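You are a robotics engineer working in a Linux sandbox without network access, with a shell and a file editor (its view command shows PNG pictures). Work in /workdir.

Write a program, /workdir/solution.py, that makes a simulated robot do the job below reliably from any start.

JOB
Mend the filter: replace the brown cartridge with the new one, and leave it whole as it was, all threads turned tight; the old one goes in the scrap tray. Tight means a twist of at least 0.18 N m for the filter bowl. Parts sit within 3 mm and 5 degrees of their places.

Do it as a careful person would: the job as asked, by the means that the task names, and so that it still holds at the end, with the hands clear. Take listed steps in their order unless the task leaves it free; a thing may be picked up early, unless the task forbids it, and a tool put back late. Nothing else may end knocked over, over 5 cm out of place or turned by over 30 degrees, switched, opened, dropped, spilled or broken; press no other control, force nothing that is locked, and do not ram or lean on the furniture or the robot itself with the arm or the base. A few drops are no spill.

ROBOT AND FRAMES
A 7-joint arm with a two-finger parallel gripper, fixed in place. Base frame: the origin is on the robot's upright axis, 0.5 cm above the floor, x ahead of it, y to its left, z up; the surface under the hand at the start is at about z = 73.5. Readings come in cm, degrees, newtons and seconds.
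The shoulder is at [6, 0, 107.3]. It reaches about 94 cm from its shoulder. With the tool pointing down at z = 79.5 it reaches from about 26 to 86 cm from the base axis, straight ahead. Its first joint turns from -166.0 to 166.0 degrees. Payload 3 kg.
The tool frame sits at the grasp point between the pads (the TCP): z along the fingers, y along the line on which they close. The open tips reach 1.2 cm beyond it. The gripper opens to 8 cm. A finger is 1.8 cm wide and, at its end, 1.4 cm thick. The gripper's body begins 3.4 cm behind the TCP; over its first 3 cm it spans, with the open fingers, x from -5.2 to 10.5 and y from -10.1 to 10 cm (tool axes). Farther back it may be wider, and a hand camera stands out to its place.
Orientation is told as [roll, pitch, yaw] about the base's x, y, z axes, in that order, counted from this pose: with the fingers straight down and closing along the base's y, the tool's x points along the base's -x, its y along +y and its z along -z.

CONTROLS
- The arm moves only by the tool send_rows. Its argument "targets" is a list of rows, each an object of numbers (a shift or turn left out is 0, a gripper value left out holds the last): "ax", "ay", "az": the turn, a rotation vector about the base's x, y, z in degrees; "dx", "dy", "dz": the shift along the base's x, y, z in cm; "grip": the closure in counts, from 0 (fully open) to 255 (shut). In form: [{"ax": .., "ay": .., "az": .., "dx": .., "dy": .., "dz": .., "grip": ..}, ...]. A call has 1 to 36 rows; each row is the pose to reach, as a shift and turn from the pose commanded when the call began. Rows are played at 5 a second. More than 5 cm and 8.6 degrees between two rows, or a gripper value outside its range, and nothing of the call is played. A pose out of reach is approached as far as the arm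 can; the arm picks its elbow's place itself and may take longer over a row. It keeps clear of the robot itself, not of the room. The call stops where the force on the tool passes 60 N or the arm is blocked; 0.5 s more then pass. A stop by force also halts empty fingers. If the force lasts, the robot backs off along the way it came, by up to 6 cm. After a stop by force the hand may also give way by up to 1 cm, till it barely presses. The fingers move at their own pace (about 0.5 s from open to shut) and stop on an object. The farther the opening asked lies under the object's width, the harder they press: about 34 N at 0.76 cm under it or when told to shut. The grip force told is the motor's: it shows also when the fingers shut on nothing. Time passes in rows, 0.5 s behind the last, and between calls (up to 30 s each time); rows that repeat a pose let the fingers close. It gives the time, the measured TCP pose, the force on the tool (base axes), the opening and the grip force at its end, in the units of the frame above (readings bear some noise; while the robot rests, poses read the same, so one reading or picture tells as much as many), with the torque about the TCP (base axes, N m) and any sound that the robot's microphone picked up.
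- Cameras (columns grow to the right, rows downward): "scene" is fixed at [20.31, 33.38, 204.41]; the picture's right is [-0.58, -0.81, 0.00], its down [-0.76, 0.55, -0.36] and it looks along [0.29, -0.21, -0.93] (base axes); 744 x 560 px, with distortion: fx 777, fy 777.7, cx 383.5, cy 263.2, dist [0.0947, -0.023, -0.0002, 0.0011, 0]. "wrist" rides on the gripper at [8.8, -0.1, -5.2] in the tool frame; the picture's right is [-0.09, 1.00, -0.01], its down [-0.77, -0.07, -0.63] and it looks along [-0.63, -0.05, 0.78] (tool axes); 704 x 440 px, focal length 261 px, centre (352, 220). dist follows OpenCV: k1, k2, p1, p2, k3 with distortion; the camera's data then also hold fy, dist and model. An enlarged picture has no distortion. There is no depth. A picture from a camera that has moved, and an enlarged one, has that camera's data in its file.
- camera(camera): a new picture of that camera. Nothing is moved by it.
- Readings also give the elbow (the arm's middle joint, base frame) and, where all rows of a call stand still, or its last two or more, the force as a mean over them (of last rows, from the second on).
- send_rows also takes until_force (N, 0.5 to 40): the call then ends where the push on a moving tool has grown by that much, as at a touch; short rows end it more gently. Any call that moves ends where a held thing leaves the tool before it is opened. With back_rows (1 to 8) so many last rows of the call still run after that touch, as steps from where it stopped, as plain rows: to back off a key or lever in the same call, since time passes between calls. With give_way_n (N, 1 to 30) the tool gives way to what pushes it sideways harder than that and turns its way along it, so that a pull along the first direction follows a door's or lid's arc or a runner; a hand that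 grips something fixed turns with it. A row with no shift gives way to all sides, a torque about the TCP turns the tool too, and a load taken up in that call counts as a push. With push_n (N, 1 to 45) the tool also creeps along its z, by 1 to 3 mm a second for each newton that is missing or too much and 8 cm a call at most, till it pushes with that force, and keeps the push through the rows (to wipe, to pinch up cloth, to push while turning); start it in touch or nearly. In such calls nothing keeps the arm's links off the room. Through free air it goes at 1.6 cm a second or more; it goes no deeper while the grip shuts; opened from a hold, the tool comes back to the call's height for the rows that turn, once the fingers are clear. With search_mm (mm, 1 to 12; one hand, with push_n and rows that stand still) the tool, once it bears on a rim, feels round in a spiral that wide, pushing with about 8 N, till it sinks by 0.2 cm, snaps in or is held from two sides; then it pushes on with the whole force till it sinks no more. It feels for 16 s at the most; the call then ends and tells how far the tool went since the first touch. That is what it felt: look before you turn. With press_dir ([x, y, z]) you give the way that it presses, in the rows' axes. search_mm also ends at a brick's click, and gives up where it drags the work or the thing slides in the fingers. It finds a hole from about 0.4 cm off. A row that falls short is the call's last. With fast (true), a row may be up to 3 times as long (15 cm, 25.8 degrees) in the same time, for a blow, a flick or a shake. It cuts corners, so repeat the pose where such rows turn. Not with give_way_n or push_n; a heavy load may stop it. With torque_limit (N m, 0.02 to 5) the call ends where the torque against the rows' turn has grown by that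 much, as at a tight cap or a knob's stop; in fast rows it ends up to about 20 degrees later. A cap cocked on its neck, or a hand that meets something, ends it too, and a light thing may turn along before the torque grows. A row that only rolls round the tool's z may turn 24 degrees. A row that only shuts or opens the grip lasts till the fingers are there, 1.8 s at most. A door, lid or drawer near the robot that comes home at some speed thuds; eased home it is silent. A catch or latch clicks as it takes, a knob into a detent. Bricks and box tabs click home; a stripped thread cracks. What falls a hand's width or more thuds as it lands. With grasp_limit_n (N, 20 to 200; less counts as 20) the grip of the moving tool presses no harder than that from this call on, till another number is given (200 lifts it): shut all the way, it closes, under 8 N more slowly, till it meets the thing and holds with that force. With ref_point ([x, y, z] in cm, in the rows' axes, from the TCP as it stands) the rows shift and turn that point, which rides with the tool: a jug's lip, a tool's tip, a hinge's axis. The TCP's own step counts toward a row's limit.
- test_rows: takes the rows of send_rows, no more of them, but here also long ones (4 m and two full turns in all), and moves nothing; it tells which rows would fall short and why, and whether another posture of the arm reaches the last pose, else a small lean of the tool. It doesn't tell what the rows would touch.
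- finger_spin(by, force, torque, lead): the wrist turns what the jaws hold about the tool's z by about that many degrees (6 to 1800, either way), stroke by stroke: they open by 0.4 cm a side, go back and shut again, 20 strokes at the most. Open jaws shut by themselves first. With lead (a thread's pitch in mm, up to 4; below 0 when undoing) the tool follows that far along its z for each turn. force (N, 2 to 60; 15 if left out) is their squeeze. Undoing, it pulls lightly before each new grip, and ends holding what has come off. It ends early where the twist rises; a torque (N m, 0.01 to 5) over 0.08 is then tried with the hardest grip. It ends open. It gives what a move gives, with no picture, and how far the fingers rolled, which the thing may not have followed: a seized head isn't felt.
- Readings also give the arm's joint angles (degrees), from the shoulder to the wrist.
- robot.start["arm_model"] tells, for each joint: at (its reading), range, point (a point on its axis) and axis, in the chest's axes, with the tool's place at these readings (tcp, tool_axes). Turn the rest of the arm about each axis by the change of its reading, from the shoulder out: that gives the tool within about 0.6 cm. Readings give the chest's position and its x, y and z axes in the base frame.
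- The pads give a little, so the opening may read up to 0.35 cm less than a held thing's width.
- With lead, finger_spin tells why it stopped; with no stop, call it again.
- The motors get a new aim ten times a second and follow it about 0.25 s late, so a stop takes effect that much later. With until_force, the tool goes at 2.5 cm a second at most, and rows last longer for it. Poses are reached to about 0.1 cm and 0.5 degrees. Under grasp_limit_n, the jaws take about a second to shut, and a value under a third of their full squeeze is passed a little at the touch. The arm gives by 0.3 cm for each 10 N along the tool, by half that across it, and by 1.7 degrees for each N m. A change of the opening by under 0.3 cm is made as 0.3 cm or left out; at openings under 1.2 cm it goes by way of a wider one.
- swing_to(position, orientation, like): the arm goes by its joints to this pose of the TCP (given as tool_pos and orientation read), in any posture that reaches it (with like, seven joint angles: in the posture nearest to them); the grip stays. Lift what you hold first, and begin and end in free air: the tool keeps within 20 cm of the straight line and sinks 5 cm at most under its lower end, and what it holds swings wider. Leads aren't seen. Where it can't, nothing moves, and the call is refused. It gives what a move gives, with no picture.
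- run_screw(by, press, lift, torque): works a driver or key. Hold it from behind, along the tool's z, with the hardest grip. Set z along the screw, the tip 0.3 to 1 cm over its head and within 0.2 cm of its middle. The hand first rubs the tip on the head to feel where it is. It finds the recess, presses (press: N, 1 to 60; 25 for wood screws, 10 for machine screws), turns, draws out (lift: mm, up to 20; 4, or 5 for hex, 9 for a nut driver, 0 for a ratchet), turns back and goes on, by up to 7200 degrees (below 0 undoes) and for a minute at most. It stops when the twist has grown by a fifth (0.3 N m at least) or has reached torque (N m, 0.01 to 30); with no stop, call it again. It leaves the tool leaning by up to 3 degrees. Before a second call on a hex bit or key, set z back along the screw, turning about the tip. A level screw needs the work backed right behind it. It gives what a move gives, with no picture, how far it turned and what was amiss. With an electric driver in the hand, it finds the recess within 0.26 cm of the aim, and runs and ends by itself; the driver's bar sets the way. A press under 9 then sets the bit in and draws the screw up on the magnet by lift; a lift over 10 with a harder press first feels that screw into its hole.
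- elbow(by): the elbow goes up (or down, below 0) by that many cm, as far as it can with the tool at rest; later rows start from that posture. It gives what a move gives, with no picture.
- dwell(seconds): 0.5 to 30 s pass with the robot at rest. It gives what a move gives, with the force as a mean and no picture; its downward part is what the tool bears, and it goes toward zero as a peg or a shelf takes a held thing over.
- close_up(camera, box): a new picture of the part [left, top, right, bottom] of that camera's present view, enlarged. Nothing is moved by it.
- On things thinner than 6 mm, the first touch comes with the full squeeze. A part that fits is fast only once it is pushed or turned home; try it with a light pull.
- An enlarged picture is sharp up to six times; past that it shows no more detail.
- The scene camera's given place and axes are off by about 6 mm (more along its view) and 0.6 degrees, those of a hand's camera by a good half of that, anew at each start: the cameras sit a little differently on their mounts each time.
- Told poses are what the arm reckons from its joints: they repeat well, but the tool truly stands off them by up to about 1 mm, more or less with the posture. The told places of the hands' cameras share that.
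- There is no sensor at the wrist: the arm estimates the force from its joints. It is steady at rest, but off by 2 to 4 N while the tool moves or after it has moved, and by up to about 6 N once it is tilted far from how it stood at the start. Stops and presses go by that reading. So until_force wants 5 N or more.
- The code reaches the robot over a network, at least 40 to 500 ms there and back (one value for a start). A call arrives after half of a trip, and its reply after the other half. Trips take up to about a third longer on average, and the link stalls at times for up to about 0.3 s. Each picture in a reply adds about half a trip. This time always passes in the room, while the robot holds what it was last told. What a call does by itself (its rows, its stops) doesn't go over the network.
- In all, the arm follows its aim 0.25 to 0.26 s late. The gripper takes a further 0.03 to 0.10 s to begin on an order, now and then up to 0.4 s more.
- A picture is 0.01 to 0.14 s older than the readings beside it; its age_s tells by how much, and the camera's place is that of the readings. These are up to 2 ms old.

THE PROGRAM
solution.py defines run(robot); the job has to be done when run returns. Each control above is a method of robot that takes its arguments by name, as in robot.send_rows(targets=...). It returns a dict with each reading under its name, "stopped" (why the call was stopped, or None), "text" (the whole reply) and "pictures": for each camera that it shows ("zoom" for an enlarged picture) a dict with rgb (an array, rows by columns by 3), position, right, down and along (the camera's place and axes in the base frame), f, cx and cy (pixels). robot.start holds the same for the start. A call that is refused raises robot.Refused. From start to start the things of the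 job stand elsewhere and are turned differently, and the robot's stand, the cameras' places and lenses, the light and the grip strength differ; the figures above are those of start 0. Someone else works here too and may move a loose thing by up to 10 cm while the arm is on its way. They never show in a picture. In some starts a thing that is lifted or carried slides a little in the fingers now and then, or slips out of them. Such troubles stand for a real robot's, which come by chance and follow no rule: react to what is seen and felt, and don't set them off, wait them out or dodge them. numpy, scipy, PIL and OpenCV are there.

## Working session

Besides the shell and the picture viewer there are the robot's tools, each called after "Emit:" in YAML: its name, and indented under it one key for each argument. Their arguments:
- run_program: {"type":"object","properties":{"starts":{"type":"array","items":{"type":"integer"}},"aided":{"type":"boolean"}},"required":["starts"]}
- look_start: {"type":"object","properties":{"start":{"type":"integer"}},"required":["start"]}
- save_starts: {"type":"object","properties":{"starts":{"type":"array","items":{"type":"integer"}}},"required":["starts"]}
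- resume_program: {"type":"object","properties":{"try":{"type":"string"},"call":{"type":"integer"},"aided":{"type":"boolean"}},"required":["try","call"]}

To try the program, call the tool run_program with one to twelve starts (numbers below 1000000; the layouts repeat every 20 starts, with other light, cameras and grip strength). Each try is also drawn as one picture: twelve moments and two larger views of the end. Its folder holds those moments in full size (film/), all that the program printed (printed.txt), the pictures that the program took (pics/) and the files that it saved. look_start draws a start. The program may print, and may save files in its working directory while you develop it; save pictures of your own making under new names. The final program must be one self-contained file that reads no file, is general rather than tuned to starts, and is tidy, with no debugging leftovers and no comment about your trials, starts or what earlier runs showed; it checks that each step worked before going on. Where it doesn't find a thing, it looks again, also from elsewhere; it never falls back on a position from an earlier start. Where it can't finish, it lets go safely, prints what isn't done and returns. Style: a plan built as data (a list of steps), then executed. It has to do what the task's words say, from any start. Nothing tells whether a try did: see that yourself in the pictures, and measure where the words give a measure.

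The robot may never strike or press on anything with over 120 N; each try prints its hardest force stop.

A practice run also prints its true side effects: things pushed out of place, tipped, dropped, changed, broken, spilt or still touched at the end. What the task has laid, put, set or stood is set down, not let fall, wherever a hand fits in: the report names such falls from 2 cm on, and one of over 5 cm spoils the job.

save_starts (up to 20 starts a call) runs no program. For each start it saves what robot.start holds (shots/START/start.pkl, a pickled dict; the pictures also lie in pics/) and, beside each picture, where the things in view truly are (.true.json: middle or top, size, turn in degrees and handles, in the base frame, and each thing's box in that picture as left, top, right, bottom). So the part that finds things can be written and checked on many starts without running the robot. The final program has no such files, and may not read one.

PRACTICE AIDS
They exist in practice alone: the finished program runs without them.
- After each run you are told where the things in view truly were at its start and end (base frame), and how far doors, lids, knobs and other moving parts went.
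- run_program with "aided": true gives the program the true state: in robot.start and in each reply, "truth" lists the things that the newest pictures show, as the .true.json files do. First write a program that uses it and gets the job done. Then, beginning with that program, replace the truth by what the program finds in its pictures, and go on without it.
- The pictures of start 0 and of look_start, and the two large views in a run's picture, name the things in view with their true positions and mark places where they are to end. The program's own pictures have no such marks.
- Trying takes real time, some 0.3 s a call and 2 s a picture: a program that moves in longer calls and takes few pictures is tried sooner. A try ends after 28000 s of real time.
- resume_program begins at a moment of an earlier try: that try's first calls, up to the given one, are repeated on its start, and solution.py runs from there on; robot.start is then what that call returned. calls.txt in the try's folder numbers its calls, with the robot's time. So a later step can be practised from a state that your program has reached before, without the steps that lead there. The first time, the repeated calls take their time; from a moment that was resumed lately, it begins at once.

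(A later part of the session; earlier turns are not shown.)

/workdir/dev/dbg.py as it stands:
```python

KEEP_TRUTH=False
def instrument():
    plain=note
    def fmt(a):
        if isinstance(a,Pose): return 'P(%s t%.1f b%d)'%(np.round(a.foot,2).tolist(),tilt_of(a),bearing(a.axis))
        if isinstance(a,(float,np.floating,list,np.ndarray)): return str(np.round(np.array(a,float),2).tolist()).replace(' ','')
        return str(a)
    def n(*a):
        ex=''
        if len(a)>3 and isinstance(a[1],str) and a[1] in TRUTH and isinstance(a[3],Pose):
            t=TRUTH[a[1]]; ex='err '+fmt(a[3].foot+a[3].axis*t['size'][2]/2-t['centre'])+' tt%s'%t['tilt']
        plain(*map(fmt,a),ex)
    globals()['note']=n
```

```bash
cd /workdir/dev && cat p5.py && cat build.sh
```

```text
# ---------------------------------------------------------------- the job

STROKE = (-75., 103.)   # spins between which the bowl is turned in one hold
PITCH = .3
HEADROOM = 2.           # between a carried part and the filter, as the part may slide in the fingers
THREAD_HEIGHT = 1.1     # how far above its seat the loose bowl rests
TIGHT = .3              # N m; well over what is asked, as the torque reading is rough
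TABLE_GUESS = 73.5
WHOLE_FILTER = BOWL, COVER, OLD, HEAD


class Repair(Handler):
    """The steps of the job.  Each may be run again after a Trouble."""

    def find_filter(self):
        self.bench = Bench(level(self.arm.shoulder) + TABLE_GUESS * UP)
        shape = assembly(WHOLE_FILTER, self.bench.scale)
        places = grid(self.bench.centre, 90, .7)

        def views():
            yield self.eyes.scene()
            yield self.eyes.hand()
            for yaw in (0, -45, -90, 45, 90):
                self.travel(*self.viewpoint(self.arm.shoulder + 58 * heading(yaw), 36))
                yield self.eyes.hand()
                yield self.eyes.scene()

        for view in views():
            score, pose = search(shape, places, UP, [view], .7, rise=.5)
            note('filter', score, pose)
            if score > .32:
                self.bench.centre = pose.foot
                return
        raise Trouble('the filter is nowhere to be seen')

    def fit_filter(self, views, knob_top=None):
        """Fits the filter's place and scale together with the error of the hand camera's mount."""
        bench, centre = self.bench, self.bench.centre

        def model(scale, x):
            bench.centre, bench.scale, self.eyes.mount_error = centre + x[:3], scale + x[3], x[4:]
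            if knob_top:
                bench.centre[2] = knob_top - (SEAT_HEIGHT[BOWL] + LENGTH[BOWL]) * bench.scale
            for view in views:
                Eyes.correct(view, x[4:])
            return assembly(WHOLE_FILTER, bench.scale), Pose(bench.centre, UP), views

        def edges(scale):
            shape = assembly(WHOLE_FILTER, scale)
            singly = [search(shape, grid(centre, 4.5, .25), UP, [view], .25, rise=.7)[1] for view in views]
            if not all(singly):
                raise Trouble('the filter is not where it seemed to be')
            return [snap(shape, pose, view, .1) for pose, view in zip(singly, views)]

        def fit(scale, pairs):
            x = refine(partial(model, scale), [1, 1, 1, .05] + [.3] * 6, (.3, .2, .1, .1), pairs)
            shape, pose, _ = model(scale, x)
            return [match(shape, *pose, [view])[0] for view in views], scale, x

        guesses = [(scale, edges(scale)) for scale in bench.scale + np.array([0, -.06, .06])]
        scores, *best = max((fit(*guess) for guess in guesses), key=lambda result: sum(result[0]))
        model(*best)
        note('fit', scores, bench.centre, bench.scale, self.eyes.mount_error)
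        if min(scores) < .25:
            raise Trouble('the pictures of the filter do not agree')
        bench.poses.update({part: bench.seat(part) for part in (BOWL, COVER, OLD)})

    def knob_top(self):
        return self.bench.seat(BOWL).foot + self.bench.length(BOWL) * UP

    def survey(self):
        """Measures the filter by sight and by a light touch, and notes what stands around it."""
        self.find_filter()
        arm, bench = self.arm, self.bench
        yaw = arm.outward(bench.centre)
        arm.grip(8)
        views = []
        for side in (6, -6):
            self.travel(*self.viewpoint(bench.centre + side * heading(yaw + 90), 33))
            views.append(self.eyes.hand())
            self.eyes.cast = views[0].cast
        self.fit_filter(views)
        for spin in (0, STROKE[1], STROKE[0]):
            self.travel(self.knob_top() + (9 if spin == 0 else 3.5) * UP, attitude(yaw + spin))
            views.append(self.eyes.hand())
        self.fit_filter(views)

        arm.grip(0)
        self.go(self.knob_top() + (FINGER_TIP + 1.4) * UP)
        touched = arm.rise(-2.8, step=.2, until_force=6)
        knob_top = arm.pos[2] - FINGER_TIP
        self.go(arm.aim[0] + 2 * UP)
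        if not touched:
            raise Trouble('the top of the filter was not felt')
        self.fit_filter(views, knob_top)

        bench.leaflet = find_leaflet(views[:3], bench.table)
        self.locate_tray(views[:2])
        spare = bench.see_anywhere(NEW, views[:2], bench.centre, 34, tilts=(0,))
        bench.poses[NEW] = spare if spare and not bench.on_filter(spare) else self.locate(NEW)

    def look_on_filter(self, part):
        """How the part sits on the filter, as seen from here or else from higher up."""
        for _ in range(2):
            pose = self.bench.see_on_filter(part, self.eyes.hand())
            if pose:
                self.bench.poses[part] = pose
                return pose
            self.go(self.arm.aim[0] + 3 * UP)
        self.forget(part)
        raise Trouble(f'the {part} is not seen on the filter')

    def is_seated(self, part, pose, proud=0.):
        off = pose.foot - self.bench.seat(part).foot
        return gap(off, 0) < .3 and off[2] < proud + .35 and tilt_of(pose) < 4

    # The thread

    def take_knob(self, spin):
        """Grips the bowl where it sits on the filter; returns how far it stands above its seat."""
        arm, bench = self.arm, self.bench
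        rot = attitude(arm.outward(bench.centre) + spin)
        pos, width = self.grip_point(BOWL, bench.poses[BOWL])
        pos = level(bench.centre) + pos[2] * UP
        if arm.opening < width + 2:
            arm.grip(width + 2.5)
        if gap(arm.pos, pos) > .5 or arm.pos[2] > pos[2] + 1:
            self.travel(pos + HOVER * UP, rot)
        else:
            arm.move(pos + .15 * UP, attitude(bearing(-arm.aim[1][:, 0])))
            spins = np.linspace(arm.split(*arm.aim)[0], spin, 9)[1:]
            self.check(arm.send([(arm.aim[0], attitude(arm.outward(bench.centre) + s)) for s in spins]))
        pose = self.look_on_filter(BOWL)
        self.go(level(bench.centre) + self.grip_point(BOWL, pose)[0][2] * UP, step=1., until_force=10)
        arm.grip(0)
        if abs(arm.opening - width) > .45:
            raise Trouble('the fingers missed the knob of the bowl')
        return pose.foot[2] - bench.seat(BOWL).foot[2]

    def screw(self, angle, angle_step=8.2, **options):
        """Turns the gripped bowl along its thread; positive angles undo it."""
        pos, rot = self.arm.aim
        angles = np.linspace(0, angle, int(np.ceil(abs(angle) / angle_step)) + 1)[1:]
        return self.arm.follow([(pos + PITCH * a / 360 * UP, turn(a * UP) @ rot) for a in angles],
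                               grasp_limit_n=HARD_SQUEEZE, **options)

    def unscrew(self):
        """Undoes the bowl till a light pull lifts it."""
        for _ in range(16):
            height = self.take_knob(STROKE[0])
            self.check(self.screw(STROKE[1] - STROKE[0]))
            if height > .6 * self.bench.scale:
                pose = self.bench.poses[BOWL]
                if not self.arm.rise(.7, step=.2, until_force=8):
                    lifted = Pose(level(self.bench.centre) + (pose.foot[2] + .7 + PITCH / 2) * UP, UP)
                    return self.hold(BOWL, lifted, self.grip_point(BOWL, pose)[1])
        raise Trouble('the bowl does not come off its thread')

    def tightening_stroke(self):
        """Turns the bowl on by one hold, slowly near its seat; returns the twist that it bore at the end."""
        arm = self.arm
        height = self.take_knob(STROKE[1])
        stopped = self.screw(STROKE[0] - STROKE[1], 8.2 if height > .5 else 3., torque_limit=.45)
        if stopped and 'torque' not in stopped:
            self.check(stopped)
        for _ in range(12 if stopped else 0):
            self.screw(-1.5)
            if arm.twist > 2 * TIGHT:
                break
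        loaded = arm.twist
        arm.grip(arm.opening + 2.5)
        note('twist', loaded, arm.twist)
        return loaded - arm.twist if stopped else 0.

    def tighten(self):
        """Turns the bowl till it is down on its seat and resists; if it jams above that, it is started anew."""
        jams = 0
        self.install(BOWL)
        for _ in range(30):
            if self.tightening_stroke() > TIGHT:
                self.go(self.arm.aim[0] + HOVER * UP)
                if self.is_seated(BOWL, self.look_on_filter(BOWL)):
                    return self.go(self.arm.aim[0] + HOVER * UP)
                jams += 1
                if jams % 3 == 0:
                    self.unscrew()
                    self.fit_load()
        raise Trouble('the bowl does not come tight on its seat')

    # Taking apart

    def is_aside(self, part):
        pose = self.locate(part)
        return gap(self.bench.surface(part, pose), self.bench.centre).min() > 5

    def lift_off(self, part):
        """Lifts the held part straight up till it is clear of this part of the filter."""
        clear = self.bench.seat(part).foot[2] + self.bench.length(part) + HEADROOM
        rise = clear - self.load_pose().foot[2] if self.bench.on_filter(self.load_pose()) else 0
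        self.check(self.arm.rise(max(rise, 1.5), step=1., until_force=20, grasp_limit_n=SQUEEZE))

    def remove_bowl(self):
        if self.is_aside(BOWL):
            return
        if self.is_seated(BOWL, self.locate(BOWL), THREAD_HEIGHT):
            self.unscrew()
        else:
            self.pick_up(BOWL)
        self.lift_off(COVER)
        self.park()

    def remove_cover(self):
        if self.is_aside(COVER):
            return
        self.pick_up(COVER)
        if self.bench.on_filter(self.load_pose()):
            self.peel_cover()
        self.park()

    def tipping(self, angle):
        """The cost and the tool poses of tipping the gripped cover over one edge of the cartridge."""
        bench, (pos, rot) = self.bench, self.arm.aim
        edge = level(pos + np.sign(angle) * bench.radius(OLD) * rot[:, 1])
        edge[2] = bench.seat(OLD).foot[2] + bench.length(OLD) - .4
        swings = [turn(a * rot[:, 0]) for a in np.linspace(0, angle, 13)]
        path = [(edge + swing @ (pos - edge), swing @ rot) for swing in swings]
        return self.awkwardness(*path[-1], self.arm.opening, COVER) - 2 * abs(angle), path

    def peel_cover(self):
        """Tips the cover off, as a straight pull would take the cartridge along, and sees that this has stayed."""
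        arm = self.arm
        _, path = min(map(self.tipping, (26, -26, 19, -19)), key=first)
        note('tipping', [self.tipping(a)[0] for a in (26, -26, 19, -19)])
        (_, straight), (tipped, _) = path[0], path[-1]
        self.check(arm.send(path))
        self.go(tipped + 2.2 * UP, step=.6)
        self.go(tipped + 2.2 * UP - 3 * level(straight[:, 0]), until_force=10)
        if not self.bench.see_on_filter(OLD, self.eyes.hand()):
            self.go(tipped + 2.2 * UP)
            self.lower(2.2)
            arm.send(path[::-1], until_force=15)
            self.let_go()
            raise Trouble('the cover does not part from the brown cartridge')
        self.go(rot=straight)

    def scrap_old(self):
        bench = self.bench
        if not self.is_in_tray(self.locate(OLD)):
            self.pick_up(OLD)
            self.lift_off(HEAD)
            self.look_at_load()
            lean = self.kept_lean()
            self.travel(*self.handiest(self.held, [bench.tray.mean(0) + (TRAY_HEIGHT + 2) * UP], lean=lean)[1:])
            self.locate_tray([self.eyes.hand()])
            self.set_down(*self.handiest(self.held, [bench.tray.mean(0) + .4 * UP], lean=lean))
        if not self.is_in_tray(self.locate(OLD)):
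            raise Trouble('the brown cartridge is not in the tray')

    def is_in_tray(self, pose):
        points = self.bench.surface(OLD, pose)
        return self.bench.beyond_tray_rim(points).max() < .5 and points[:, 2].min() < self.bench.table + 1.2

    # Putting together

    def install(self, part):
        if not self.is_seated(part, self.locate(part), THREAD_HEIGHT * (part == BOWL)):
            self.pick_up(part)
            self.fit_load()

    def over_seat(self):
        """How far the held part is above the place where it comes to rest on the filter."""
        part = self.held.part
        return self.load_pose().foot[2] - self.bench.seat(part).foot[2] - THREAD_HEIGHT * (part == BOWL)

    def press_home(self):
        """Presses the load into its push fit, and harder while it is not yet down."""
        unloaded = self.arm.push
        for _ in range(12):
            self.go(self.arm.aim[0] - .17 * UP)
            note('press', self.arm.push - unloaded, self.over_seat())
            if self.arm.push - unloaded > (14 if self.over_seat() < .15 else 28):
                break

    def lower_onto_seat(self):
        """Tells whether the load went all the way down."""
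        self.lower(self.load_pose().foot[2] - self.bench.seat(self.held.part).foot[2] + .6)
        if self.held.part != BOWL and self.over_seat() < 1.3:
            self.press_home()
        if self.over_seat() > .5:
            self.look_at_load()
        return self.over_seat() < .5

    def fit_load(self):
        """Lowers the held part onto the filter by touch and sees that it sits right."""
        arm, bench, part = self.arm, self.bench, self.held.part
        seat, proud = bench.seat(part), THREAD_HEIGHT * (part == BOWL)
        below = {NEW: HEAD, COVER: NEW, BOWL: COVER}[part]
        entry = bench.seat(below).foot + (bench.length(below) + HEADROOM) * UP
        self.lift_off(below)
        self.look_at_load()
        spin = arm.split(*self.handiest(self.held, [seat.foot])[1:])[0]
        self.travel(*self.carrying(self.held, entry, spin))
        for attempt, shift in enumerate((0, 0, .2, -.2)):
            self.look_at_load(trust_depth=attempt > 0)
            pos, rot = self.carrying(self.held, entry + shift * level(arm.rot[:, 0]), spin)
            self.go(pos, rot)
            if self.lower_onto_seat():
                break
            self.go(level(pos) + max(pos[2], arm.pos[2] + 1.5) * UP)
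        else:
            raise Trouble(f'the {part} does not go onto its seat')
        if part == BOWL:
            self.screw(max(-60., STROKE[0] - 20 - spin), torque_limit=.45)
        self.let_go()
        self.go(arm.aim[0] + 2.5 * UP)
        if not self.is_seated(part, self.look_on_filter(part), proud):
            raise Trouble(f'the {part} does not sit right')

    # Finishing

    def check_tray(self):
        """Sees that the brown cartridge is still in the tray, and puts it back if it is not."""
        self.travel(*self.viewpoint(self.bench.tray.mean(0), 24))
        view = self.eyes.hand()
        if not self.bench.see_near(OLD, self.locate(OLD), view):
            self.forget(OLD)
            self.locate_tray([view])
        self.scrap_old()

    def withdraw(self):
        self.travel(*self.viewpoint(self.bench.centre))

    def make_safe(self):
        """Sets down what is held, opens the hand and draws it back."""
        for _ in range(3):
            if self.held:
                self.arm.rise(1.5, until_force=15)
                attempt(self.park)
        if self.held:
            self.lower(self.arm.pos[2] - self.bench.table)
            self.let_go()
        self.arm.grip(self.arm.opening + 1.5)
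        self.arm.rise(HOVER, until_force=15)

    def take_stock(self):
        """Looks anew for each loose part that is not seen where it was."""
        bench = self.bench
        if bench.poses:
            self.withdraw()
            view = self.eyes.hand()
            for part, pose in list(bench.poses.items()):
                if not bench.on_filter(pose) and not bench.see_near(part, pose, view, .6):
                    self.forget(part)
                    self.locate(part)


Step = namedtuple('Step', 'aim action arguments', defaults=((),))
ATTEMPTS = 8

PLAN = [
    Step('find and measure the filter, the tray and the new cartridge', Repair.survey),
    Step('unscrew the bowl and stand it aside', Repair.remove_bowl),
    Step('take the cover off and stand it aside', Repair.remove_cover),
    Step('put the brown cartridge in the scrap tray', Repair.scrap_old),
    Step('put the new cartridge in', Repair.install, (NEW,)),
    Step('put the cover back on', Repair.install, (COVER,)),
    Step('put the bowl back on', Repair.install, (BOWL,)),
    Step('screw the bowl tight', Repair.tighten),
    Step('see that the brown cartridge is still in the tray', Repair.check_tray),
    Step('move the hand clear', Repair.withdraw),
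]


def attempt(action, *arguments):
    """Runs an action; returns the Trouble that it met, or None."""
    try:
        action(*arguments)
    except Trouble as trouble:
        return trouble
    return None


def run(robot):
    repair = Repair(robot)
    for number, step in enumerate(PLAN):
        for _ in range(ATTEMPTS):
            trouble = attempt(step.action, repair, *step.arguments)
            if not trouble:
                break
            print(f'Trying to {step.aim}: {trouble}.')
            attempt(repair.make_safe)
            attempt(repair.take_stock)
        else:
            print('Not done: ' + '; '.join(left.aim for left in PLAN[number:]) + '.')
            return
    print('The filter is mended.')
#!/bin/bash
# build.sh dev [extra files] | final
cd /workdir/dev
if [ "$1" = final ]; then cat p1.py p2.py p3.py p4.py p5.py | grep -v '^ *note(' > ../solution.py
else shift; cat p1.py p2.py p3.py p4.py p5.py dbg.py "$@" proxy.py > ../solution.py; fi
python3 -m py_compile ../solution.py && wc -l ../solution.py
```

```bash
cd /workdir/dev && cat p1.py
```

```text
"""Replace the cartridge of the mister filter.

Lengths are in cm, angles in degrees, and places are in the base frame.  The parts are
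modelled as stacks of cylinders, whose outlines are matched with the edges in the pictures.
The job itself is the list PLAN at the end of the file.
"""
from collections import namedtuple
from functools import lru_cache, partial
from itertools import chain
from operator import itemgetter

import cv2
import numpy as np
from scipy.spatial.transform import Rotation

UP = np.array([0., 0., 1.])
FINGERS_DOWN = np.diag([-1., 1., -1.])
first = itemgetter(0)

# ---------------------------------------------------------------- shapes

Band = namedtuple('Band', 'radius low high colour weight solid', defaults=(1., True))
Pose = namedtuple('Pose', 'foot axis')
Leaflet = namedtuple('Leaflet', 'foot normal side half_width')

BOWL, COVER, OLD, NEW = 'filter bowl', 'cartridge cover', 'brown cartridge', 'new cartridge'
HEAD = 'filter head'

# Proportions only: their common scale is measured on the filter.
SHAPES = {
    BOWL: (Band(1.56, 9.3, 10.74, 'blue', 1.5), Band(2.66, .05, 1.2, 'blue', .6, solid=False),
           Band(2.57, 1.2, 8.9, 'any', .15, solid=False)),
    COVER: (Band(2.09, 0., 1.02, 'green'), Band(.62, 1.1, 2.3, 'green', .4)),
    OLD: (Band(1.8, 0., 7., 'brown'), Band(.72, 0., 7., 'dark', .4, solid=False)),
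    NEW: (Band(1.8, 0., 7., 'white'), Band(.72, 0., 7., 'dark', solid=False)),
    HEAD: (Band(3.15, .3, 3.55, 'blue', .7), Band(2.22, 3.75, 4.85, 'blue', .2)),
}
LENGTH = {BOWL: 10.8, COVER: 2.3, OLD: 7., NEW: 7., HEAD: 5.4}
SEAT_HEIGHT = {BOWL: 3.77, COVER: 10., OLD: 3.7, NEW: 3.7, HEAD: 0.}
RESTING_TILTS = {BOWL: (0, 90), COVER: (0, 90, 138, 180), OLD: (0, 90), NEW: (0, 90)}
PLATE_RADIUS = 11.
LEAFLET_WIDTH, LEAFLET_HEIGHT, TRAY_HEIGHT = 47., 30., 3.6


def sized(shape, scale, lift=0.):
    return tuple(b._replace(radius=b.radius * scale, low=(b.low + lift) * scale,
                            high=(b.high + lift) * scale) for b in shape)


def assembly(parts, scale):
    return sum((sized(SHAPES[part], scale, SEAT_HEIGHT[part]) for part in parts), ())


def unit(v):
    return v / np.maximum(np.linalg.norm(v, axis=-1, keepdims=True), 1e-9)


def level(v):
    return np.asarray(v) * [1., 1., 0.]


def gap(a, b):
    """Distance as seen from above."""
    return np.linalg.norm(level(np.subtract(a, b)), axis=-1)


def heading(angle):
    a = np.radians(angle)
    return np.stack([np.cos(a), np.sin(a), 0 * a], -1)


def bearing(v):
    return np.degrees(np.arctan2(v[1], v[0]))


def angle_between(a, b):
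    return np.degrees(np.arccos(np.clip(np.dot(a, b), -1, 1)))


def turn(vector):
    return Rotation.from_rotvec(vector, degrees=True).as_matrix()


def turn_between(start, end):
    return Rotation.from_matrix(end @ start.T).as_rotvec(degrees=True)


def aligning(a, b):
    """The shortest turn that takes one direction to another."""
    return turn(unit(np.cross(a, b)) * angle_between(a, b))


def grid(centre, reach, step):
    """Level points that cover a disc."""
    ticks = np.arange(-(reach // step), reach // step + 1) * step
    points = np.stack(np.meshgrid(ticks, ticks, [0.]), -1).reshape(-1, 3)
    return centre + points[gap(points, 0) <= reach]


# ---------------------------------------------------------------- pictures

def ramp(x, low, high):
    return np.clip((x - low) / (high - low), 0, 1)


def sample(image, pixels):
    """Bilinear samples at an (n, m, 2) array of pixels; zero outside the image."""
    pixels = pixels.astype(np.float32)
    return np.concatenate([cv2.remap(image, pixels[k:k + 30000], None, cv2.INTER_LINEAR)
                           for k in range(0, len(pixels), 30000)])


class View:
    """A picture with its camera, its colours and its edges."""

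    def __init__(self, picture, cast=None):
        self.rgb = np.asarray(picture['rgb'])
        self.eye = np.array(picture['position'], float)
        self.axes = np.array([picture['right'], picture['down'], picture['along']], float)
        self.focal = np.array([picture['f'], picture.get('fy', picture['f'])])
        self.centre = np.array([picture['cx'], picture['cy']]) - .5
        self.dist = np.array(picture.get('dist', np.zeros(5)), float)
        self.free = np.zeros(self.rgb.shape[:2], np.float32)
        self.free[3:-3, 3:-3] = 1
        log = np.log(cv2.GaussianBlur(self.rgb.astype(np.float32), (0, 0), 1.) + 4)
        self.light = log.mean(2)
        tint = log - self.light[..., None]
        self.cast = np.median(tint[::4, ::4], axis=(0, 1)) if cast is None else cast
        self.tint = tint - self.cast
        root = np.exp(log / 2)
        self.gx, self.gy = cv2.Sobel(root, -1, 1, 0) / 8, cv2.Sobel(root, -1, 0, 1) / 8
        xx, yy, xy = (self.gx ** 2).sum(2), (self.gy ** 2).sum(2), (self.gx * self.gy).sum(2)
        self.grain = 6 * np.median(xx + yy) + .002
        self.edges = np.dstack([xx - yy, 2 * xy]) / (xx + yy + self.grain)[..., None]
        self.cache = {}

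    def project(self, points):
        local = (points - self.eye) @ self.axes.T
        xy = local[..., :2] / np.maximum(local[..., 2:], .1)
        if self.dist.any():
            r2 = np.minimum((xy ** 2).sum(-1, keepdims=True), .8)
            xy = xy * (1 + self.dist[0] * r2 + self.dist[1] * r2 ** 2)
        return xy * self.focal + self.centre

    def rays(self, pixels):
        xy = ((pixels - self.centre) / self.focal).reshape(-1, 1, 2)
        xy = cv2.undistortPoints(xy, np.eye(3), self.dist)[:, 0]
        return unit(np.c_[xy, np.ones(len(xy))] @ self.axes)

    def colour(self, name):
        """How much each pixel has this colour, from 0 to 1."""
        red, blue = self.tint[..., 0] - self.tint[..., 1], self.tint[..., 2] - self.tint[..., 1]
        if name == 'blue':
            return ramp(blue - red, .12, .3) * ramp(blue, 0., .12)
        if name == 'green':
            return ramp(-red, .1, .25) * ramp(-blue, .03, .14)
        if name == 'brown':
            return ramp(red, .05, .15) * ramp(-red, -.75, -.6) * ramp(-blue, .06, .18)
        if name == 'red':
            return ramp(red, .4, .6) * ramp(red + blue, .2, .4)
        if name == 'white':
            return ramp(-np.hypot(red, blue), -.45, -.28)
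        if name == 'dark':
            around = cv2.morphologyEx(self.light, cv2.MORPH_CLOSE, np.ones((61, 61), np.uint8))
            return ramp(around - self.light, .25, .55)
        return np.ones_like(red)

    def beside(self, name):
        """Where an edge may belong to something of this colour."""
        if name not in self.cache:
            self.cache[name] = self.free * cv2.dilate(cv2.blur(self.colour(name), (3, 3)),
                                                      np.ones((5, 5), np.uint8))
        return self.cache[name]

    def edges_of(self, name, blur):
        if (name, blur) not in self.cache:
            edges = self.edges * self.beside(name)[..., None]
            self.cache[name, blur] = cv2.GaussianBlur(edges, (0, 0), blur) if blur else edges
        return self.cache[name, blur]


@lru_cache(maxsize=64)
def template(shape, count):
    """Rows of band, radius, height, angle and flank (-1, 1, or 0 on a rim) along the outline."""
    rows = []
    for k, b in enumerate(shape):
        angles = (np.arange(count) + .5) * 2 * np.pi / count
        steps = int(np.clip(round(count * (b.high - b.low) / (6 * b.radius), 3), 1, count))
        rows += [(k, b.radius, z, a, 0) for z in (b.low, b.high) for a in angles]
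        rows += [(k, b.radius, b.low + (b.high - b.low) * (i + .5) / steps, 0, flank)
                 for i in range(steps) for flank in (-1, 1)]
    return np.array(rows).T


def outline(shape, feet, axes, view, count, occlude=True):
    """Pixels, unit normals, weights and bands of the outline, for many poses at once."""
    band, radius, z, angle, flank = template(shape, count)
    feet = np.atleast_2d(feet)
    axes = np.broadcast_to(axes, feet.shape)
    rise = ((view.eye - feet) * axes).sum(1, keepdims=True)
    across = view.eye - feet - rise * axes
    away = np.linalg.norm(across, axis=1, keepdims=True) + 1e-9
    frames = np.stack([across / away, np.cross(axes, across / away), axes], 1)
    angle = angle + flank * np.arccos(np.minimum(radius / away, 1))
    x, y = radius * np.cos(angle), radius * np.sin(angle)
    points = feet[:, None] + np.stack([x, y, z + 0 * x], -1) @ frames
    pixels = view.project(points)
    if not occlude:
        return pixels
    tangents = unit(np.stack([-y * (flank == 0), x * (flank == 0), flank + 0 * x], -1)) @ frames
    normals = unit(view.project(points + .01 * tangents) - pixels)[..., ::-1] * [1, -1]
    foreshortening = 1 - (tangents * unit(points - view.eye)).sum(-1) ** 2
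    edge_on = np.where(flank == 0, ramp(abs(rise - z) / away, -.1, .3), 1)
    weights = np.array([b.weight for b in shape])[band.astype(int)] * foreshortening * edge_on
    a, half = (away - x) ** 2 + y ** 2, x * away - radius ** 2
    for b in shape:
        if b.solid:
            root = np.sqrt(np.maximum(half ** 2 - a * (radius ** 2 - (b.radius - .02) ** 2), 0))
            ends = (b.low + .02 - z) / (rise - z + 1e-9), (b.high - .02 - z) / (rise - z + 1e-9)
            enter = np.maximum((-half - root) / a, np.maximum(np.minimum(*ends), 0))
            weights *= enter >= np.minimum((-half + root) / a, np.maximum(*ends))
    return pixels, normals, weights, band


def match(shape, feet, axes, views, slack=0., count=24):
    """The share of the outline that lies along edges of the right colour, for each pose."""
    feet = np.atleast_2d(feet)
    axes = np.broadcast_to(axes, feet.shape)
    found, seen, whole = np.zeros((3, len(feet)))
    for view in views:
        blur = round(slack * view.focal[0] / np.linalg.norm(feet.mean(0) - view.eye))
        for k in range(0, len(feet), 2000):
            batch = slice(k, k + 2000)
            pixels, normals, weights, band = outline(shape, feet[batch], axes[batch], view, count)
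            nx, ny = normals[..., 0], normals[..., 1]
            wanted = np.stack([nx * nx - ny * ny, 2 * nx * ny], -1) * weights[..., None]
            for i, b in enumerate(shape):
                edges = sample(view.edges_of(b.colour, blur), pixels[:, band == i])
                found[batch] += (edges * wanted[:, band == i]).sum((1, 2))
            seen[batch] += (sample(view.free, pixels) * weights).sum(1)
            whole[batch] += weights.sum(1)
    return found / np.maximum(seen, .7 * whole / len(views))


def snap(shape, pose, view, reach):
    """Pairs outline points with the nearest strong edge within `reach` cm of them."""
    pixels, normals, weights, band = outline(shape, *pose, view, 36)
    pixels, normals, weights = pixels[0], normals[0], weights[0]
    span = max(2., reach * view.focal[0] / np.linalg.norm(pose.foot - view.eye))
    steps = np.linspace(-span, span, 2 * int(3 * span) + 1)
    probes = pixels[:, None] + steps[:, None] * normals[:, None]
    gx, gy = sample(view.gx, probes), sample(view.gy, probes)
    nx, ny = normals[:, 0, None, None], normals[:, 1, None, None]
    strength = np.sqrt(np.maximum(((gx * nx + gy * ny) ** 2 - (gx * ny - gy * nx) ** 2).sum(2), 0))
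    for i, b in enumerate(shape):
        strength[band == i] *= sample(view.beside(b.colour), probes[band == i]) > .4
    peaks = np.zeros_like(strength)
    inner = strength[:, 1:-1]
    peaks[:, 1:-1] = inner * (inner >= strength[:, :-2]) * (inner >= strength[:, 2:])
    trust = peaks ** 2 / (peaks ** 2 + view.grain)
    best = (trust * peaks ** .25 * np.exp(-(steps / span) ** 2)).argmax(1)
    rows = np.arange(len(best))
    return probes[rows, best], normals * np.sqrt(weights * trust[rows, best])[:, None]


def refine(model, spread, reaches=(.4, .2, .1), first_pairs=None):
    """Fits the numbers x of model(x) -> (shape, pose, views); `spread` is how far each may stray."""
    spread = np.array(spread, float)
    x = np.zeros(len(spread))

    def misses(y):
        shape, pose, views = model(y * spread)
        return np.concatenate([((outline(shape, *pose, view, 36, False)[0] - edge) * normal).sum(1)
                               for view, (edge, normal) in zip(views, pairs)])

    for k, reach in enumerate(reaches):
        shape, pose, views = model(x * spread)
        given = first_pairs and k == 0
        pairs = first_pairs if given else [snap(shape, pose, view, reach) for view in views]
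        off = misses(x)
        slopes = np.array([misses(x + .01 * e) - off for e in np.eye(len(x))]).T / .01
        step = 0 * x
        for width in np.geomspace(50 if given else 15 * reach, 5 * reach, 8):
            weighted = slopes.T / (width ** 2 + (off + slopes @ step) ** 2)
            step = -np.linalg.solve(weighted @ slopes + np.eye(len(x)), weighted @ off + x)
        x = x + step
    return x * spread


def filling(band, pose, view):
    """How much of the inside of a band's outline has the band's colour."""
    rim = outline((band,), *pose, view, 12, False)[0]
    inside = rim.mean(0) + (rim - rim.mean(0)) * np.array([.3, .6, .8])[:, None, None]
    return sample(view.beside(band.colour), inside).sum() / (sample(view.free, inside).sum() + 1)


def settle(shape, pose, views, spread, tilt=0.):
    """The pose near `pose` that fits the pictures best, and its score."""
    middle = max(b.high for b in shape) / 2

    def moved(x):
        axis = turn(x[3:]) @ pose.axis if tilt else pose.axis
        return Pose(pose.foot + x[:3] + middle * (pose.axis - axis), axis)

    best = moved(refine(lambda x: (shape, moved(x), views), list(spread) + [tilt] * 3 * (tilt > 0)))
    filled = max(filling(shape[0], best, view) for view in views)
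    return match(shape, *best, views)[0] * ramp(filled, -.2, .7), best


def search(shape, feet, axes, views, step, rise=.05, tilt=0., tries=4):
    """The best of many poses, which lie about `step` apart, and its score."""
    axes = np.broadcast_to(axes, feet.shape)
    middles = feet + axes * (shape[0].low + shape[0].high) / 2
    hint = sum(sample(cv2.dilate(view.beside(shape[0].colour), np.ones((15, 15), np.uint8)),
                      view.project(middles[:, None]))[:, 0] for view in views) > .5
    if len(feet) > 1000:
        feet, axes, middles = feet[hint], axes[hint], middles[hint]
    if not len(feet):
        return 0., None
    scores = match(shape, feet, axes, views, step / 2, 12)
    results = []
    while len(results) < tries and scores.max() > -1:
        k = scores.argmax()
        results.append(settle(shape, Pose(feet[k], axes[k]), views, (step, step, rise), tilt))
        scores[(np.linalg.norm(middles - middles[k], axis=1) < 3 * step) & (axes @ axes[k] > .9)] = -1
    return max(results, key=first)


def find_tray(view, table):
    """The corners of the red tray, or None."""
    red = (view.colour('red') * view.free > .5).astype(np.uint8)
    red = cv2.morphologyEx(red, cv2.MORPH_OPEN, np.ones((5, 5), np.uint8))
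    trays = []
    for contour in cv2.findContours(red, cv2.RETR_EXTERNAL, cv2.CHAIN_APPROX_SIMPLE)[0]:
        rays = view.rays(cv2.convexHull(contour)[:, 0].astype(float))
        if len(rays) < 4 or rays[:, 2].max() > -.15:
            continue
        at_base, at_rim = ((view.eye + rays * (table + z - view.eye[2]) / rays[:, 2:])[:, :2].astype(np.float32)
                           for z in (1., TRAY_HEIGHT - .3))
        area, footprint = cv2.intersectConvexConvex(at_base, at_rim)
        box = cv2.minAreaRect(footprint) if area > 1 else None
        if box and 10 < min(box[1]) < 15.5 and 13.5 < max(box[1]) < 20:
            inside = cv2.drawContours(0 * red, [contour], 0, 1, -1) > 0
            redness = np.median(view.tint[inside][:, 0] - view.tint[inside][:, 1])
            trays.append((redness, np.c_[cv2.boxPoints(box), [table] * 4]))
    return max(trays, key=first)[1] if trays else None


def stereo_points(left, right):
    """The places of the printed marks that both views show."""
    sift = cv2.SIFT_create(contrastThreshold=.02)
    (keys_a, marks_a), (keys_b, marks_b) = (
        sift.detectAndCompute(cv2.cvtColor(v.rgb, cv2.COLOR_RGB2GRAY), v.free.astype(np.uint8))
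        for v in (left, right))
    matches = cv2.BFMatcher().knnMatch(marks_a, marks_b, k=2) if min(len(keys_a), len(keys_b)) > 2 else []
    pairs = [m for m, n in matches if m.distance < .8 * n.distance]
    if not pairs:
        return np.zeros((0, 3))
    a = left.rays(np.array([keys_a[m.queryIdx].pt for m in pairs]))
    b = right.rays(np.array([keys_b[m.trainIdx].pt for m in pairs]))
    across, base = np.cross(a, b), right.eye - left.eye
    depth = (np.cross(base, b) * across).sum(1) / ((across ** 2).sum(1) + 1e-12)
    return (left.eye + a * depth[:, None])[(abs(unit(across) @ base) < .2) & (depth > 10) & (depth < 80)]


def find_leaflet(views, table):
    """The leaflet's sloping face, or None."""
    points = np.concatenate([stereo_points(a, b) for a, b in zip(views, views[1:])])
    points = points[points[:, 2] > table + 2]
    if len(points) < 15:
        return None
    trios = points[np.random.default_rng(0).integers(len(points), size=(400, 3))]
    normals = unit(np.cross(trios[:, 1] - trios[:, 0], trios[:, 2] - trios[:, 0]))
    on_plane = abs(((points - trios[:, :1]) * normals[:, None]).sum(2)) < .4
    counts = on_plane.sum(1) * (gap(normals, 0) > .7)
    if counts.max() < 15:
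        return None
    face = points[on_plane[counts.argmax()]]
    normal = np.linalg.svd(face - face.mean(0))[2][2]
    normal *= np.sign(normal @ (views[0].eye - face[0]))
    side = unit(np.cross(UP, normal))
    slope = np.cross(normal, side)
    foot = face.mean(0) - slope * (face[:, 2].mean() - table) / slope[2]

    # The sheet ends at the outermost lines that run up its slope.
    low, high = np.percentile((face - foot) @ side, [5, 95])
    offsets = np.arange(high - LEAFLET_WIDTH, low + LEAFLET_WIDTH, .1)
    lines = foot + offsets[:, None, None] * side + np.arange(1, 10, .5)[:, None] * slope
    strength = 0
    for view in views:
        pixels = view.project(lines)
        tx, ty = unit(pixels[:, -1] - pixels[:, 0]).T
        edges = sample(view.edges_of('any', 0), pixels).mean(1)
        strength = np.maximum(strength, edges[:, 0] * (ty * ty - tx * tx) - edges[:, 1] * 2 * tx * ty)
    borders = offsets[strength > .65]
    if not len(borders) or np.ptp(borders) < .75 * LEAFLET_WIDTH:
        borders = offsets
    return Leaflet(foot + side * (borders[0] + borders[-1]) / 2, normal, side, np.ptp(borders) / 2 + 1)
```

```bash
cd /workdir/dev && cat p2.py p3.py; cat summ.py
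```

```text
# ---------------------------------------------------------------- the arm

class Trouble(Exception):
    """A step went wrong in a way that another attempt may put right."""


def block(xs, ys, zs):
    """Points that fill a box."""
    ticks = [np.linspace(a, b, 2 + int(abs(b - a) / 3.5)) for a, b in (xs, ys, zs)]
    return np.stack(np.meshgrid(*ticks), -1).reshape(-1, 3)


def finger_sweep(opening):
    """Points on the way of the finger tips as they close from this opening."""
    across = np.linspace(-1, 1, 17) * (opening / 2 + 1.5)
    return np.array([(x, y, z) for x in (-.9, .9) for y in across for z in (-1.2, 1.2)])


def hand_hulls(opening):
    """Convex pieces of the hand that its own camera sees, in the tool frame."""
    tip, neck, root = (block((-x, x), (opening / 2 + a, opening / 2 + b), (z, z)) for x, a, b, z in
                       ((1., -.05, 1.5, 1.3), (1., -.05, 1.6, -1.2), (1.7, 1., 3.3, -3.6)))
    fingers = [np.r_[tip, neck], np.r_[neck, root]]
    return fingers + [f * [1, -1, 1] for f in fingers] + [block((-3, 3), (-10, 10), (-3.6, -4.6))]


HAND_BODY = np.r_[block((-3, 3), (-10.1, 10.1), (-3.4, -10)),
                  block((3, 10.7), (-2.5, 2.5), (-3.4, -8)),
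                  block((-5.2, -3), (-2, 2), (-3.4, -8)),
                  block((-4.5, 4.5), (-4.5, 4.5), (-13, -25))]
FINGER_TIP = 1.22           # how far the tips reach beyond the TCP
WRIST_BACK, WRIST_ASIDE = 20.7, 8.8
WRIST_REACH = 70.8
SPIN_RANGE = (-106, 196)    # turn of the hand about the upright, from pointing away from the shoulder
SQUEEZE, HARD_SQUEEZE = 30, 50


def attitude(yaw, lean=0.):
    """Tool axes for fingers down, leaning about the closing line; lean > 0 lowers the camera."""
    return turn(yaw * UP) @ turn([0, -lean, 0]) @ FINGERS_DOWN


class Arm:
    """Moves the robot to poses in the base frame and keeps track of what was commanded."""

    def __init__(self, robot):
        self.robot = robot
        self.reading = robot.start
        self.aim = self.pos, self.rot
        self.shoulder = (np.array(robot.start['chest position'])
                         + np.array(robot.start['arm_model']['point'][1]) @ robot.start['chest axes'])

    @property
    def pos(self):
        return np.array(self.reading['tool_pos'], float)

    @property
    def rot(self):
        return Rotation.from_euler('xyz', self.reading['orientation'], degrees=True).as_matrix() @ FINGERS_DOWN

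    @property
    def opening(self):
        return self.reading['gripper_width']

    @property
    def push(self):
        return self.reading['ft_force'][2]

    @property
    def twist(self):
        return self.reading['torque'][2]

    def outward(self, pos):
        return bearing(pos - self.shoulder)

    def split(self, pos, rot):
        """The spin of a tool pose, counted as in SPIN_RANGE, and its lean as a rotation vector."""
        lean = unit(np.cross(-UP, rot[:, 2])) * angle_between(-UP, rot[:, 2])
        spin = bearing(turn(-lean) @ -rot[:, 0]) - self.outward(pos)
        return (spin + 135) % 360 - 135, lean

    def wrist(self, pos, rot):
        back = pos - WRIST_BACK * rot[:, 2]
        sideways = np.cross(UP, unit(level(back - self.shoulder)))
        return back + WRIST_ASIDE * unit(np.cross(sideways, rot[:, 2]))

    def overreach(self, pos, rot):
        return max(0., np.linalg.norm(self.wrist(pos, rot) - self.shoulder) - WRIST_REACH)

    def send(self, poses, **options):
        """Plays poses as rows; returns why they were stopped, or None."""
        names = 'dx', 'dy', 'dz', 'ax', 'ay', 'az'
        rows = [dict(zip(names, np.r_[pos - self.aim[0], turn_between(self.aim[1], rot)].tolist()))
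                for pos, rot in poses]
        try:
            self.reading = self.robot.send_rows(targets=rows, **options)
        except self.robot.Refused as refusal:
            raise Trouble(f'a move was refused: {refusal}') from refusal
        stopped = self.reading['stopped'] or ('out of reach' if 'out of reach' in self.reading['text'] else None)
        astray = np.linalg.norm(self.pos - poses[-1][0]) > .5 + .03 * np.linalg.norm(self.reading['ft_force'])
        self.aim = (self.pos, self.rot) if stopped or astray else poses[-1]
        note('astray') if astray and not stopped else None
        return stopped

    def follow(self, poses, **options):
        while poses:
            swept = np.cumsum([np.linalg.norm(turn_between(a[1], b[1]))
                               for a, b in zip([self.aim] + poses, poses[:36])])
            count = int((swept < 179).sum())
            stopped = self.send(poses[:count], **options)
            if stopped:
                return stopped
            poses = poses[count:]
        return None

    @staticmethod
    def between(start, end, step, angle_step=8.):
        shift, swing = end[0] - start[0], turn_between(start[1], end[1])
        count = int(np.ceil(max(np.linalg.norm(shift) / step, np.linalg.norm(swing) / angle_step, 1)))
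        return [(start[0] + shift * k / count, turn(swing * k / count) @ start[1]) for k in range(1, count + 1)]

    def move(self, pos=None, rot=None, step=2., angle_step=8., **options):
        end = self.aim[0] if pos is None else pos, self.aim[1] if rot is None else rot
        return self.follow(self.between(self.aim, end, step, angle_step), **options)

    def rise(self, by, step=2., **options):
        return self.move(self.aim[0] + by * UP, step=step, **options)

    def arc(self, pos, rot):
        """Poses from the present one to this one, round the base and within the wrist's range."""
        def polar(p, r):
            spin, lean = self.split(p, r)
            return np.r_[self.outward(p), gap(p, self.shoulder), p[2], spin, lean]

        a, b = polar(*self.aim), polar(pos, rot)
        d = b - a
        length = np.hypot(np.radians(d[0]) * max(a[1], b[1]), d[1])
        count = int(np.ceil(max(length / 2.5, (abs(d[0] + d[3]) + np.linalg.norm(d[4:])) / 7.5, 1)))
        return [(level(self.shoulder) + c[1] * heading(c[0]) + c[2] * UP, turn(c[4:]) @ attitude(c[0] + c[3]))
                for c in np.linspace(a, b, count + 1)]

    def grip(self, opening, rows=1):
        widths = np.linspace(self.opening, min(opening, 8.), rows + 1)[1:].clip(0, 8)
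        self.reading = self.robot.send_rows(targets=[{'grip': int(round(255 * (1 - w / 8)))} for w in widths],
                                            grasp_limit_n=SQUEEZE)
        if self.reading['stopped']:
            self.aim = self.pos, self.rot

    def wait(self, seconds):
        self.reading = self.robot.dwell(seconds=seconds)


class Eyes:
    """Takes pictures; corrects the place of the hand's camera once that has been measured."""

    def __init__(self, arm):
        self.arm = arm
        self.cast = None
        self.mount_error = np.zeros(6)

    def scene(self):
        return View(self.arm.robot.camera(camera='scene')['pictures']['scene'])

    def hand(self, picture=None):
        view = View(picture or self.arm.robot.camera(camera='wrist')['pictures']['wrist'], self.cast)
        view.told = view.eye, view.axes, self.arm.rot
        self.correct(view, self.mount_error)
        for hull in hand_hulls(self.arm.opening):
            corners = view.project(self.arm.pos + hull @ self.arm.rot.T).astype(np.int32)
            cv2.fillConvexPoly(view.free, cv2.convexHull(corners), 0)
        return view

    @staticmethod
    def correct(view, error):
        eye, axes, tool = view.told
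        view.eye, view.axes = eye + tool @ error[:3], turn(error[3:]) @ axes


# ---------------------------------------------------------------- the bench

SURE = {BOWL: .38, COVER: .45, OLD: .42, NEW: .52}   # scores from which a part counts as seen


def outside(*excesses):
    """Signed distance from a solid, given by how far a point lies beyond each of its bounds."""
    excess = np.stack(excesses)
    return np.linalg.norm(excess.clip(0), axis=0) + excess.max(0).clip(None, 0)


def tilt_of(pose):
    return angle_between(pose.axis, UP)


def upright(pose):
    return tilt_of(pose) < 35


class Bench:
    """What stands where, as far as it is known."""

    def __init__(self, centre):
        self.centre = centre    # where the filter's axis meets the table
        self.scale = 1.07
        self.tray = None
        self.leaflet = None
        self.poses = {}

    @property
    def table(self):
        return self.centre[2]

    def shape(self, part):
        return sized(SHAPES[part], self.scale)

    def length(self, part):
        return LENGTH[part] * self.scale

    def radius(self, part):
        return max(b.radius for b in self.shape(part))

    def seat(self, part):
        return Pose(self.centre + SEAT_HEIGHT[part] * self.scale * UP, UP)

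    def middle(self, part, pose):
        return pose.foot + pose.axis * self.length(part) / 2

    def on_filter(self, pose):
        return gap(pose.foot, self.centre) < 2.5

    def foot_height(self, part, axis):
        """How high the middle of the foot is when the part rests on a level surface."""
        return max(b.radius * gap(axis, 0) - z * axis[2] for b in self.shape(part) for z in (b.low, b.high))

    def surface(self, part, pose):
        """Points all over a part."""
        across = np.linalg.svd(pose.axis[None])[2][1:]
        ring = heading(np.arange(0, 360, 30))[:, :2] @ across
        return np.concatenate([pose.foot + z * pose.axis + b.radius * ring for b in self.shape(part)
                               for z in np.linspace(b.low, b.high, 2 + int((b.high - b.low) / 3))])

    def beyond_tray_rim(self, points):
        sides = self.tray[1:3] - self.tray[:2]
        excess = abs((points - self.tray.mean(0)) @ unit(sides).T) - np.linalg.norm(sides, axis=1) / 2
        return outside(excess[..., 0], excess[..., 1])

    def beyond_leaflet(self, points):
        if self.leaflet is None:
            return np.full(points.shape[:-1], np.inf)
        foot, normal, side, half_width = self.leaflet
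        return outside((points - foot) @ normal, abs((points - foot) @ side) - half_width,
                       points[..., 2] - self.table - LEAFLET_HEIGHT)

    def beyond_pipes(self, points):
        """The filter's pipes run out to both sides, roughly along the leaflet."""
        out = gap(points, self.centre)
        aside = out if self.leaflet is None else abs((points - self.centre) @ self.leaflet.side)
        ahead = np.sqrt(abs(out ** 2 - aside ** 2))
        return outside(out - 7 * self.scale, points[..., 2] - self.table - 3 * self.scale, ahead - .45 * aside - 1.3)

    def clearance(self, points, without=None):
        """The distance of each point from the nearest thing on the table."""
        height = points[..., 2] - self.table
        distances = [self.beyond_pipes(points), self.beyond_leaflet(points)]
        for part, pose in {**self.poses, HEAD: self.seat(HEAD)}.items():
            if part != without:
                along = (points - pose.foot) @ pose.axis
                out = np.linalg.norm(points - pose.foot - along[..., None] * pose.axis, axis=-1)
                distances.append(outside(out - self.radius(part), -along, along - self.length(part)))
        if self.tray is not None:
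            distances.append(outside(abs(self.beyond_tray_rim(points) + .25) - .9, height - TRAY_HEIGHT - .5))
        return np.min(distances, 0)

    def see_tray(self, view):
        """Notes where the tray stands; tells whether the view shows it."""
        tray = find_tray(view, self.table)
        if tray is not None:
            self.tray = tray
        return tray is not None

    def see_near(self, part, pose, view, reach=1.5):
        """The part close to where it is expected, or None."""
        feet = grid(pose.foot, reach, .2)
        axes = [turn(swing * UP) @ pose.axis for swing in ((0,) if upright(pose) else (-24, -12, 0, 12, 24))]
        feet = np.concatenate([feet + (pose.axis - axis) * self.length(part) / 2 for axis in axes])
        score, found = search(self.shape(part), feet, np.repeat(axes, len(feet) // len(axes), 0), [view], .2,
                              rise=.15, tilt=0. if tilt_of(pose) < 1 else 4., tries=3)
        note('near', part, score, found)
        return found if score > SURE[part] else None

    def fit_on_filter(self, part, views):
        """The part is taken to sit straight and centred, unless another pose fits clearly better."""
        shape, heights = self.shape(part), self.seat(part).foot + np.arange(0, 2.5, .1)[:, None] * UP
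        best = search(shape, heights, UP, views, .1, rise=.1)
        aside = search(shape, np.concatenate([grid(h, .7, .3) for h in heights[::3]]), UP, views, .3, rise=.3)
        best = aside if aside[0] > best[0] + .08 else best
        cocked = settle(shape, best[1], views, (.5, .5, .5), 5.)
        return cocked if tilt_of(cocked[1]) > 4 and cocked[0] > best[0] + .05 else best

    def see_on_filter(self, part, view):
        """The part in or just above its seat, or None."""
        score, found = self.fit_on_filter(part, [view])
        note('on filter', part, score, found)
        return found if score > SURE[part] - .08 else None

    def see_anywhere(self, part, views, around, reach, tilts=None, not_at=()):
        """The part on the filter or in any way in which it may rest on the table, or None."""
        results = [self.fit_on_filter(part, views)]
        places = grid(level(around) + (self.table + .1) * UP, reach, .5)
        places = places[(self.clearance(places + 3.6 * UP, part) > 0) & (self.beyond_leaflet(places) > .3)]
        for place in not_at:
            places = places[gap(places, place) > 2]
        for tilt in tilts or RESTING_TILTS[part]:
            turns = np.arange(0, 1 if tilt % 180 == 0 else 180 if part in (OLD, NEW) else 360, 15)
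            axes = np.sin(np.radians(tilt)) * heading(turns) + np.cos(np.radians(tilt)) * UP
            shifts = [self.foot_height(part, axis) * UP - level(axis) * self.length(part) / 2 for axis in axes]
            score, found = search(self.shape(part), np.concatenate([places + shift for shift in shifts]),
                                  np.repeat(axes, len(places), 0), views, .5, rise=.2, tilt=4. * (tilt > 0), tries=6)
            results.append((score - .1 * (tilt > 0 and part != BOWL), found))
            if max(score for score, _ in results) > SURE[part] + .2:
                break
        score, found = max(results, key=first)
        note('anywhere', part, [r[0] for r in results], found)
        return self.above_table(part, found, views[0]) if score > SURE[part] else None

    def above_table(self, part, pose, view):
        """A pose that seems to dip into the table is drawn out of it along the line of sight."""
        depth = max(0., self.table + self.foot_height(part, pose.axis) - pose.foot[2])
        sight = view.eye - pose.foot
        return Pose(pose.foot + sight * depth / sight[2], pose.axis)
# summ.py RUNPREFIX : end state, troubles and loud events of logged runs
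import sys,glob,re,ast,numpy as np
for d in sorted(glob.glob(f'/workdir/runs/{sys.argv[1]}*'),key=lambda d:int(d.split('start')[-1])):
    L=open(d+'/log.txt').read().split('\n'); first={}; last={}
    for l in L:
        if l.startswith('#'): continue
        for m in re.finditer(r'([BCONTL])(\[[-\d.,]+\]) t(\d+) y(-?\d+)',l.split('|')[-1]):
            v=np.array(ast.literal_eval(m[2])+[int(m[3])]); first.setdefault(m[1],v); last[m[1]]=v
    t=[float(x) for x in re.findall(r' t(\d+\.\d) ','\n'.join(L))]
    e=lambda a,b: (np.round(last[a]-first[b],1)+0).tolist() if a in last and b in first else None
    print(d.split('/')[-1],'t',t[-1] if t else 0,'calls',len(t),'B',e('B','B'),'C',e('C','C'),'N',e('N','O'),'T',e('T','T'),[l[2:] for l in L if l.startswith('# twist')][-1:])
    for l in open(d+'/printed.txt').read().strip().split('\n'):
        if 'is mended' not in l: print('    ',l[:170])
    for l in L:
        if re.search('heard|passed its limit|out of reach|left the tool|blocked',l): print('    !',' '.join(l.split()[:2]),re.findall(r"\['.*",l)[0][:150] if "['" in l else l[:150])
```

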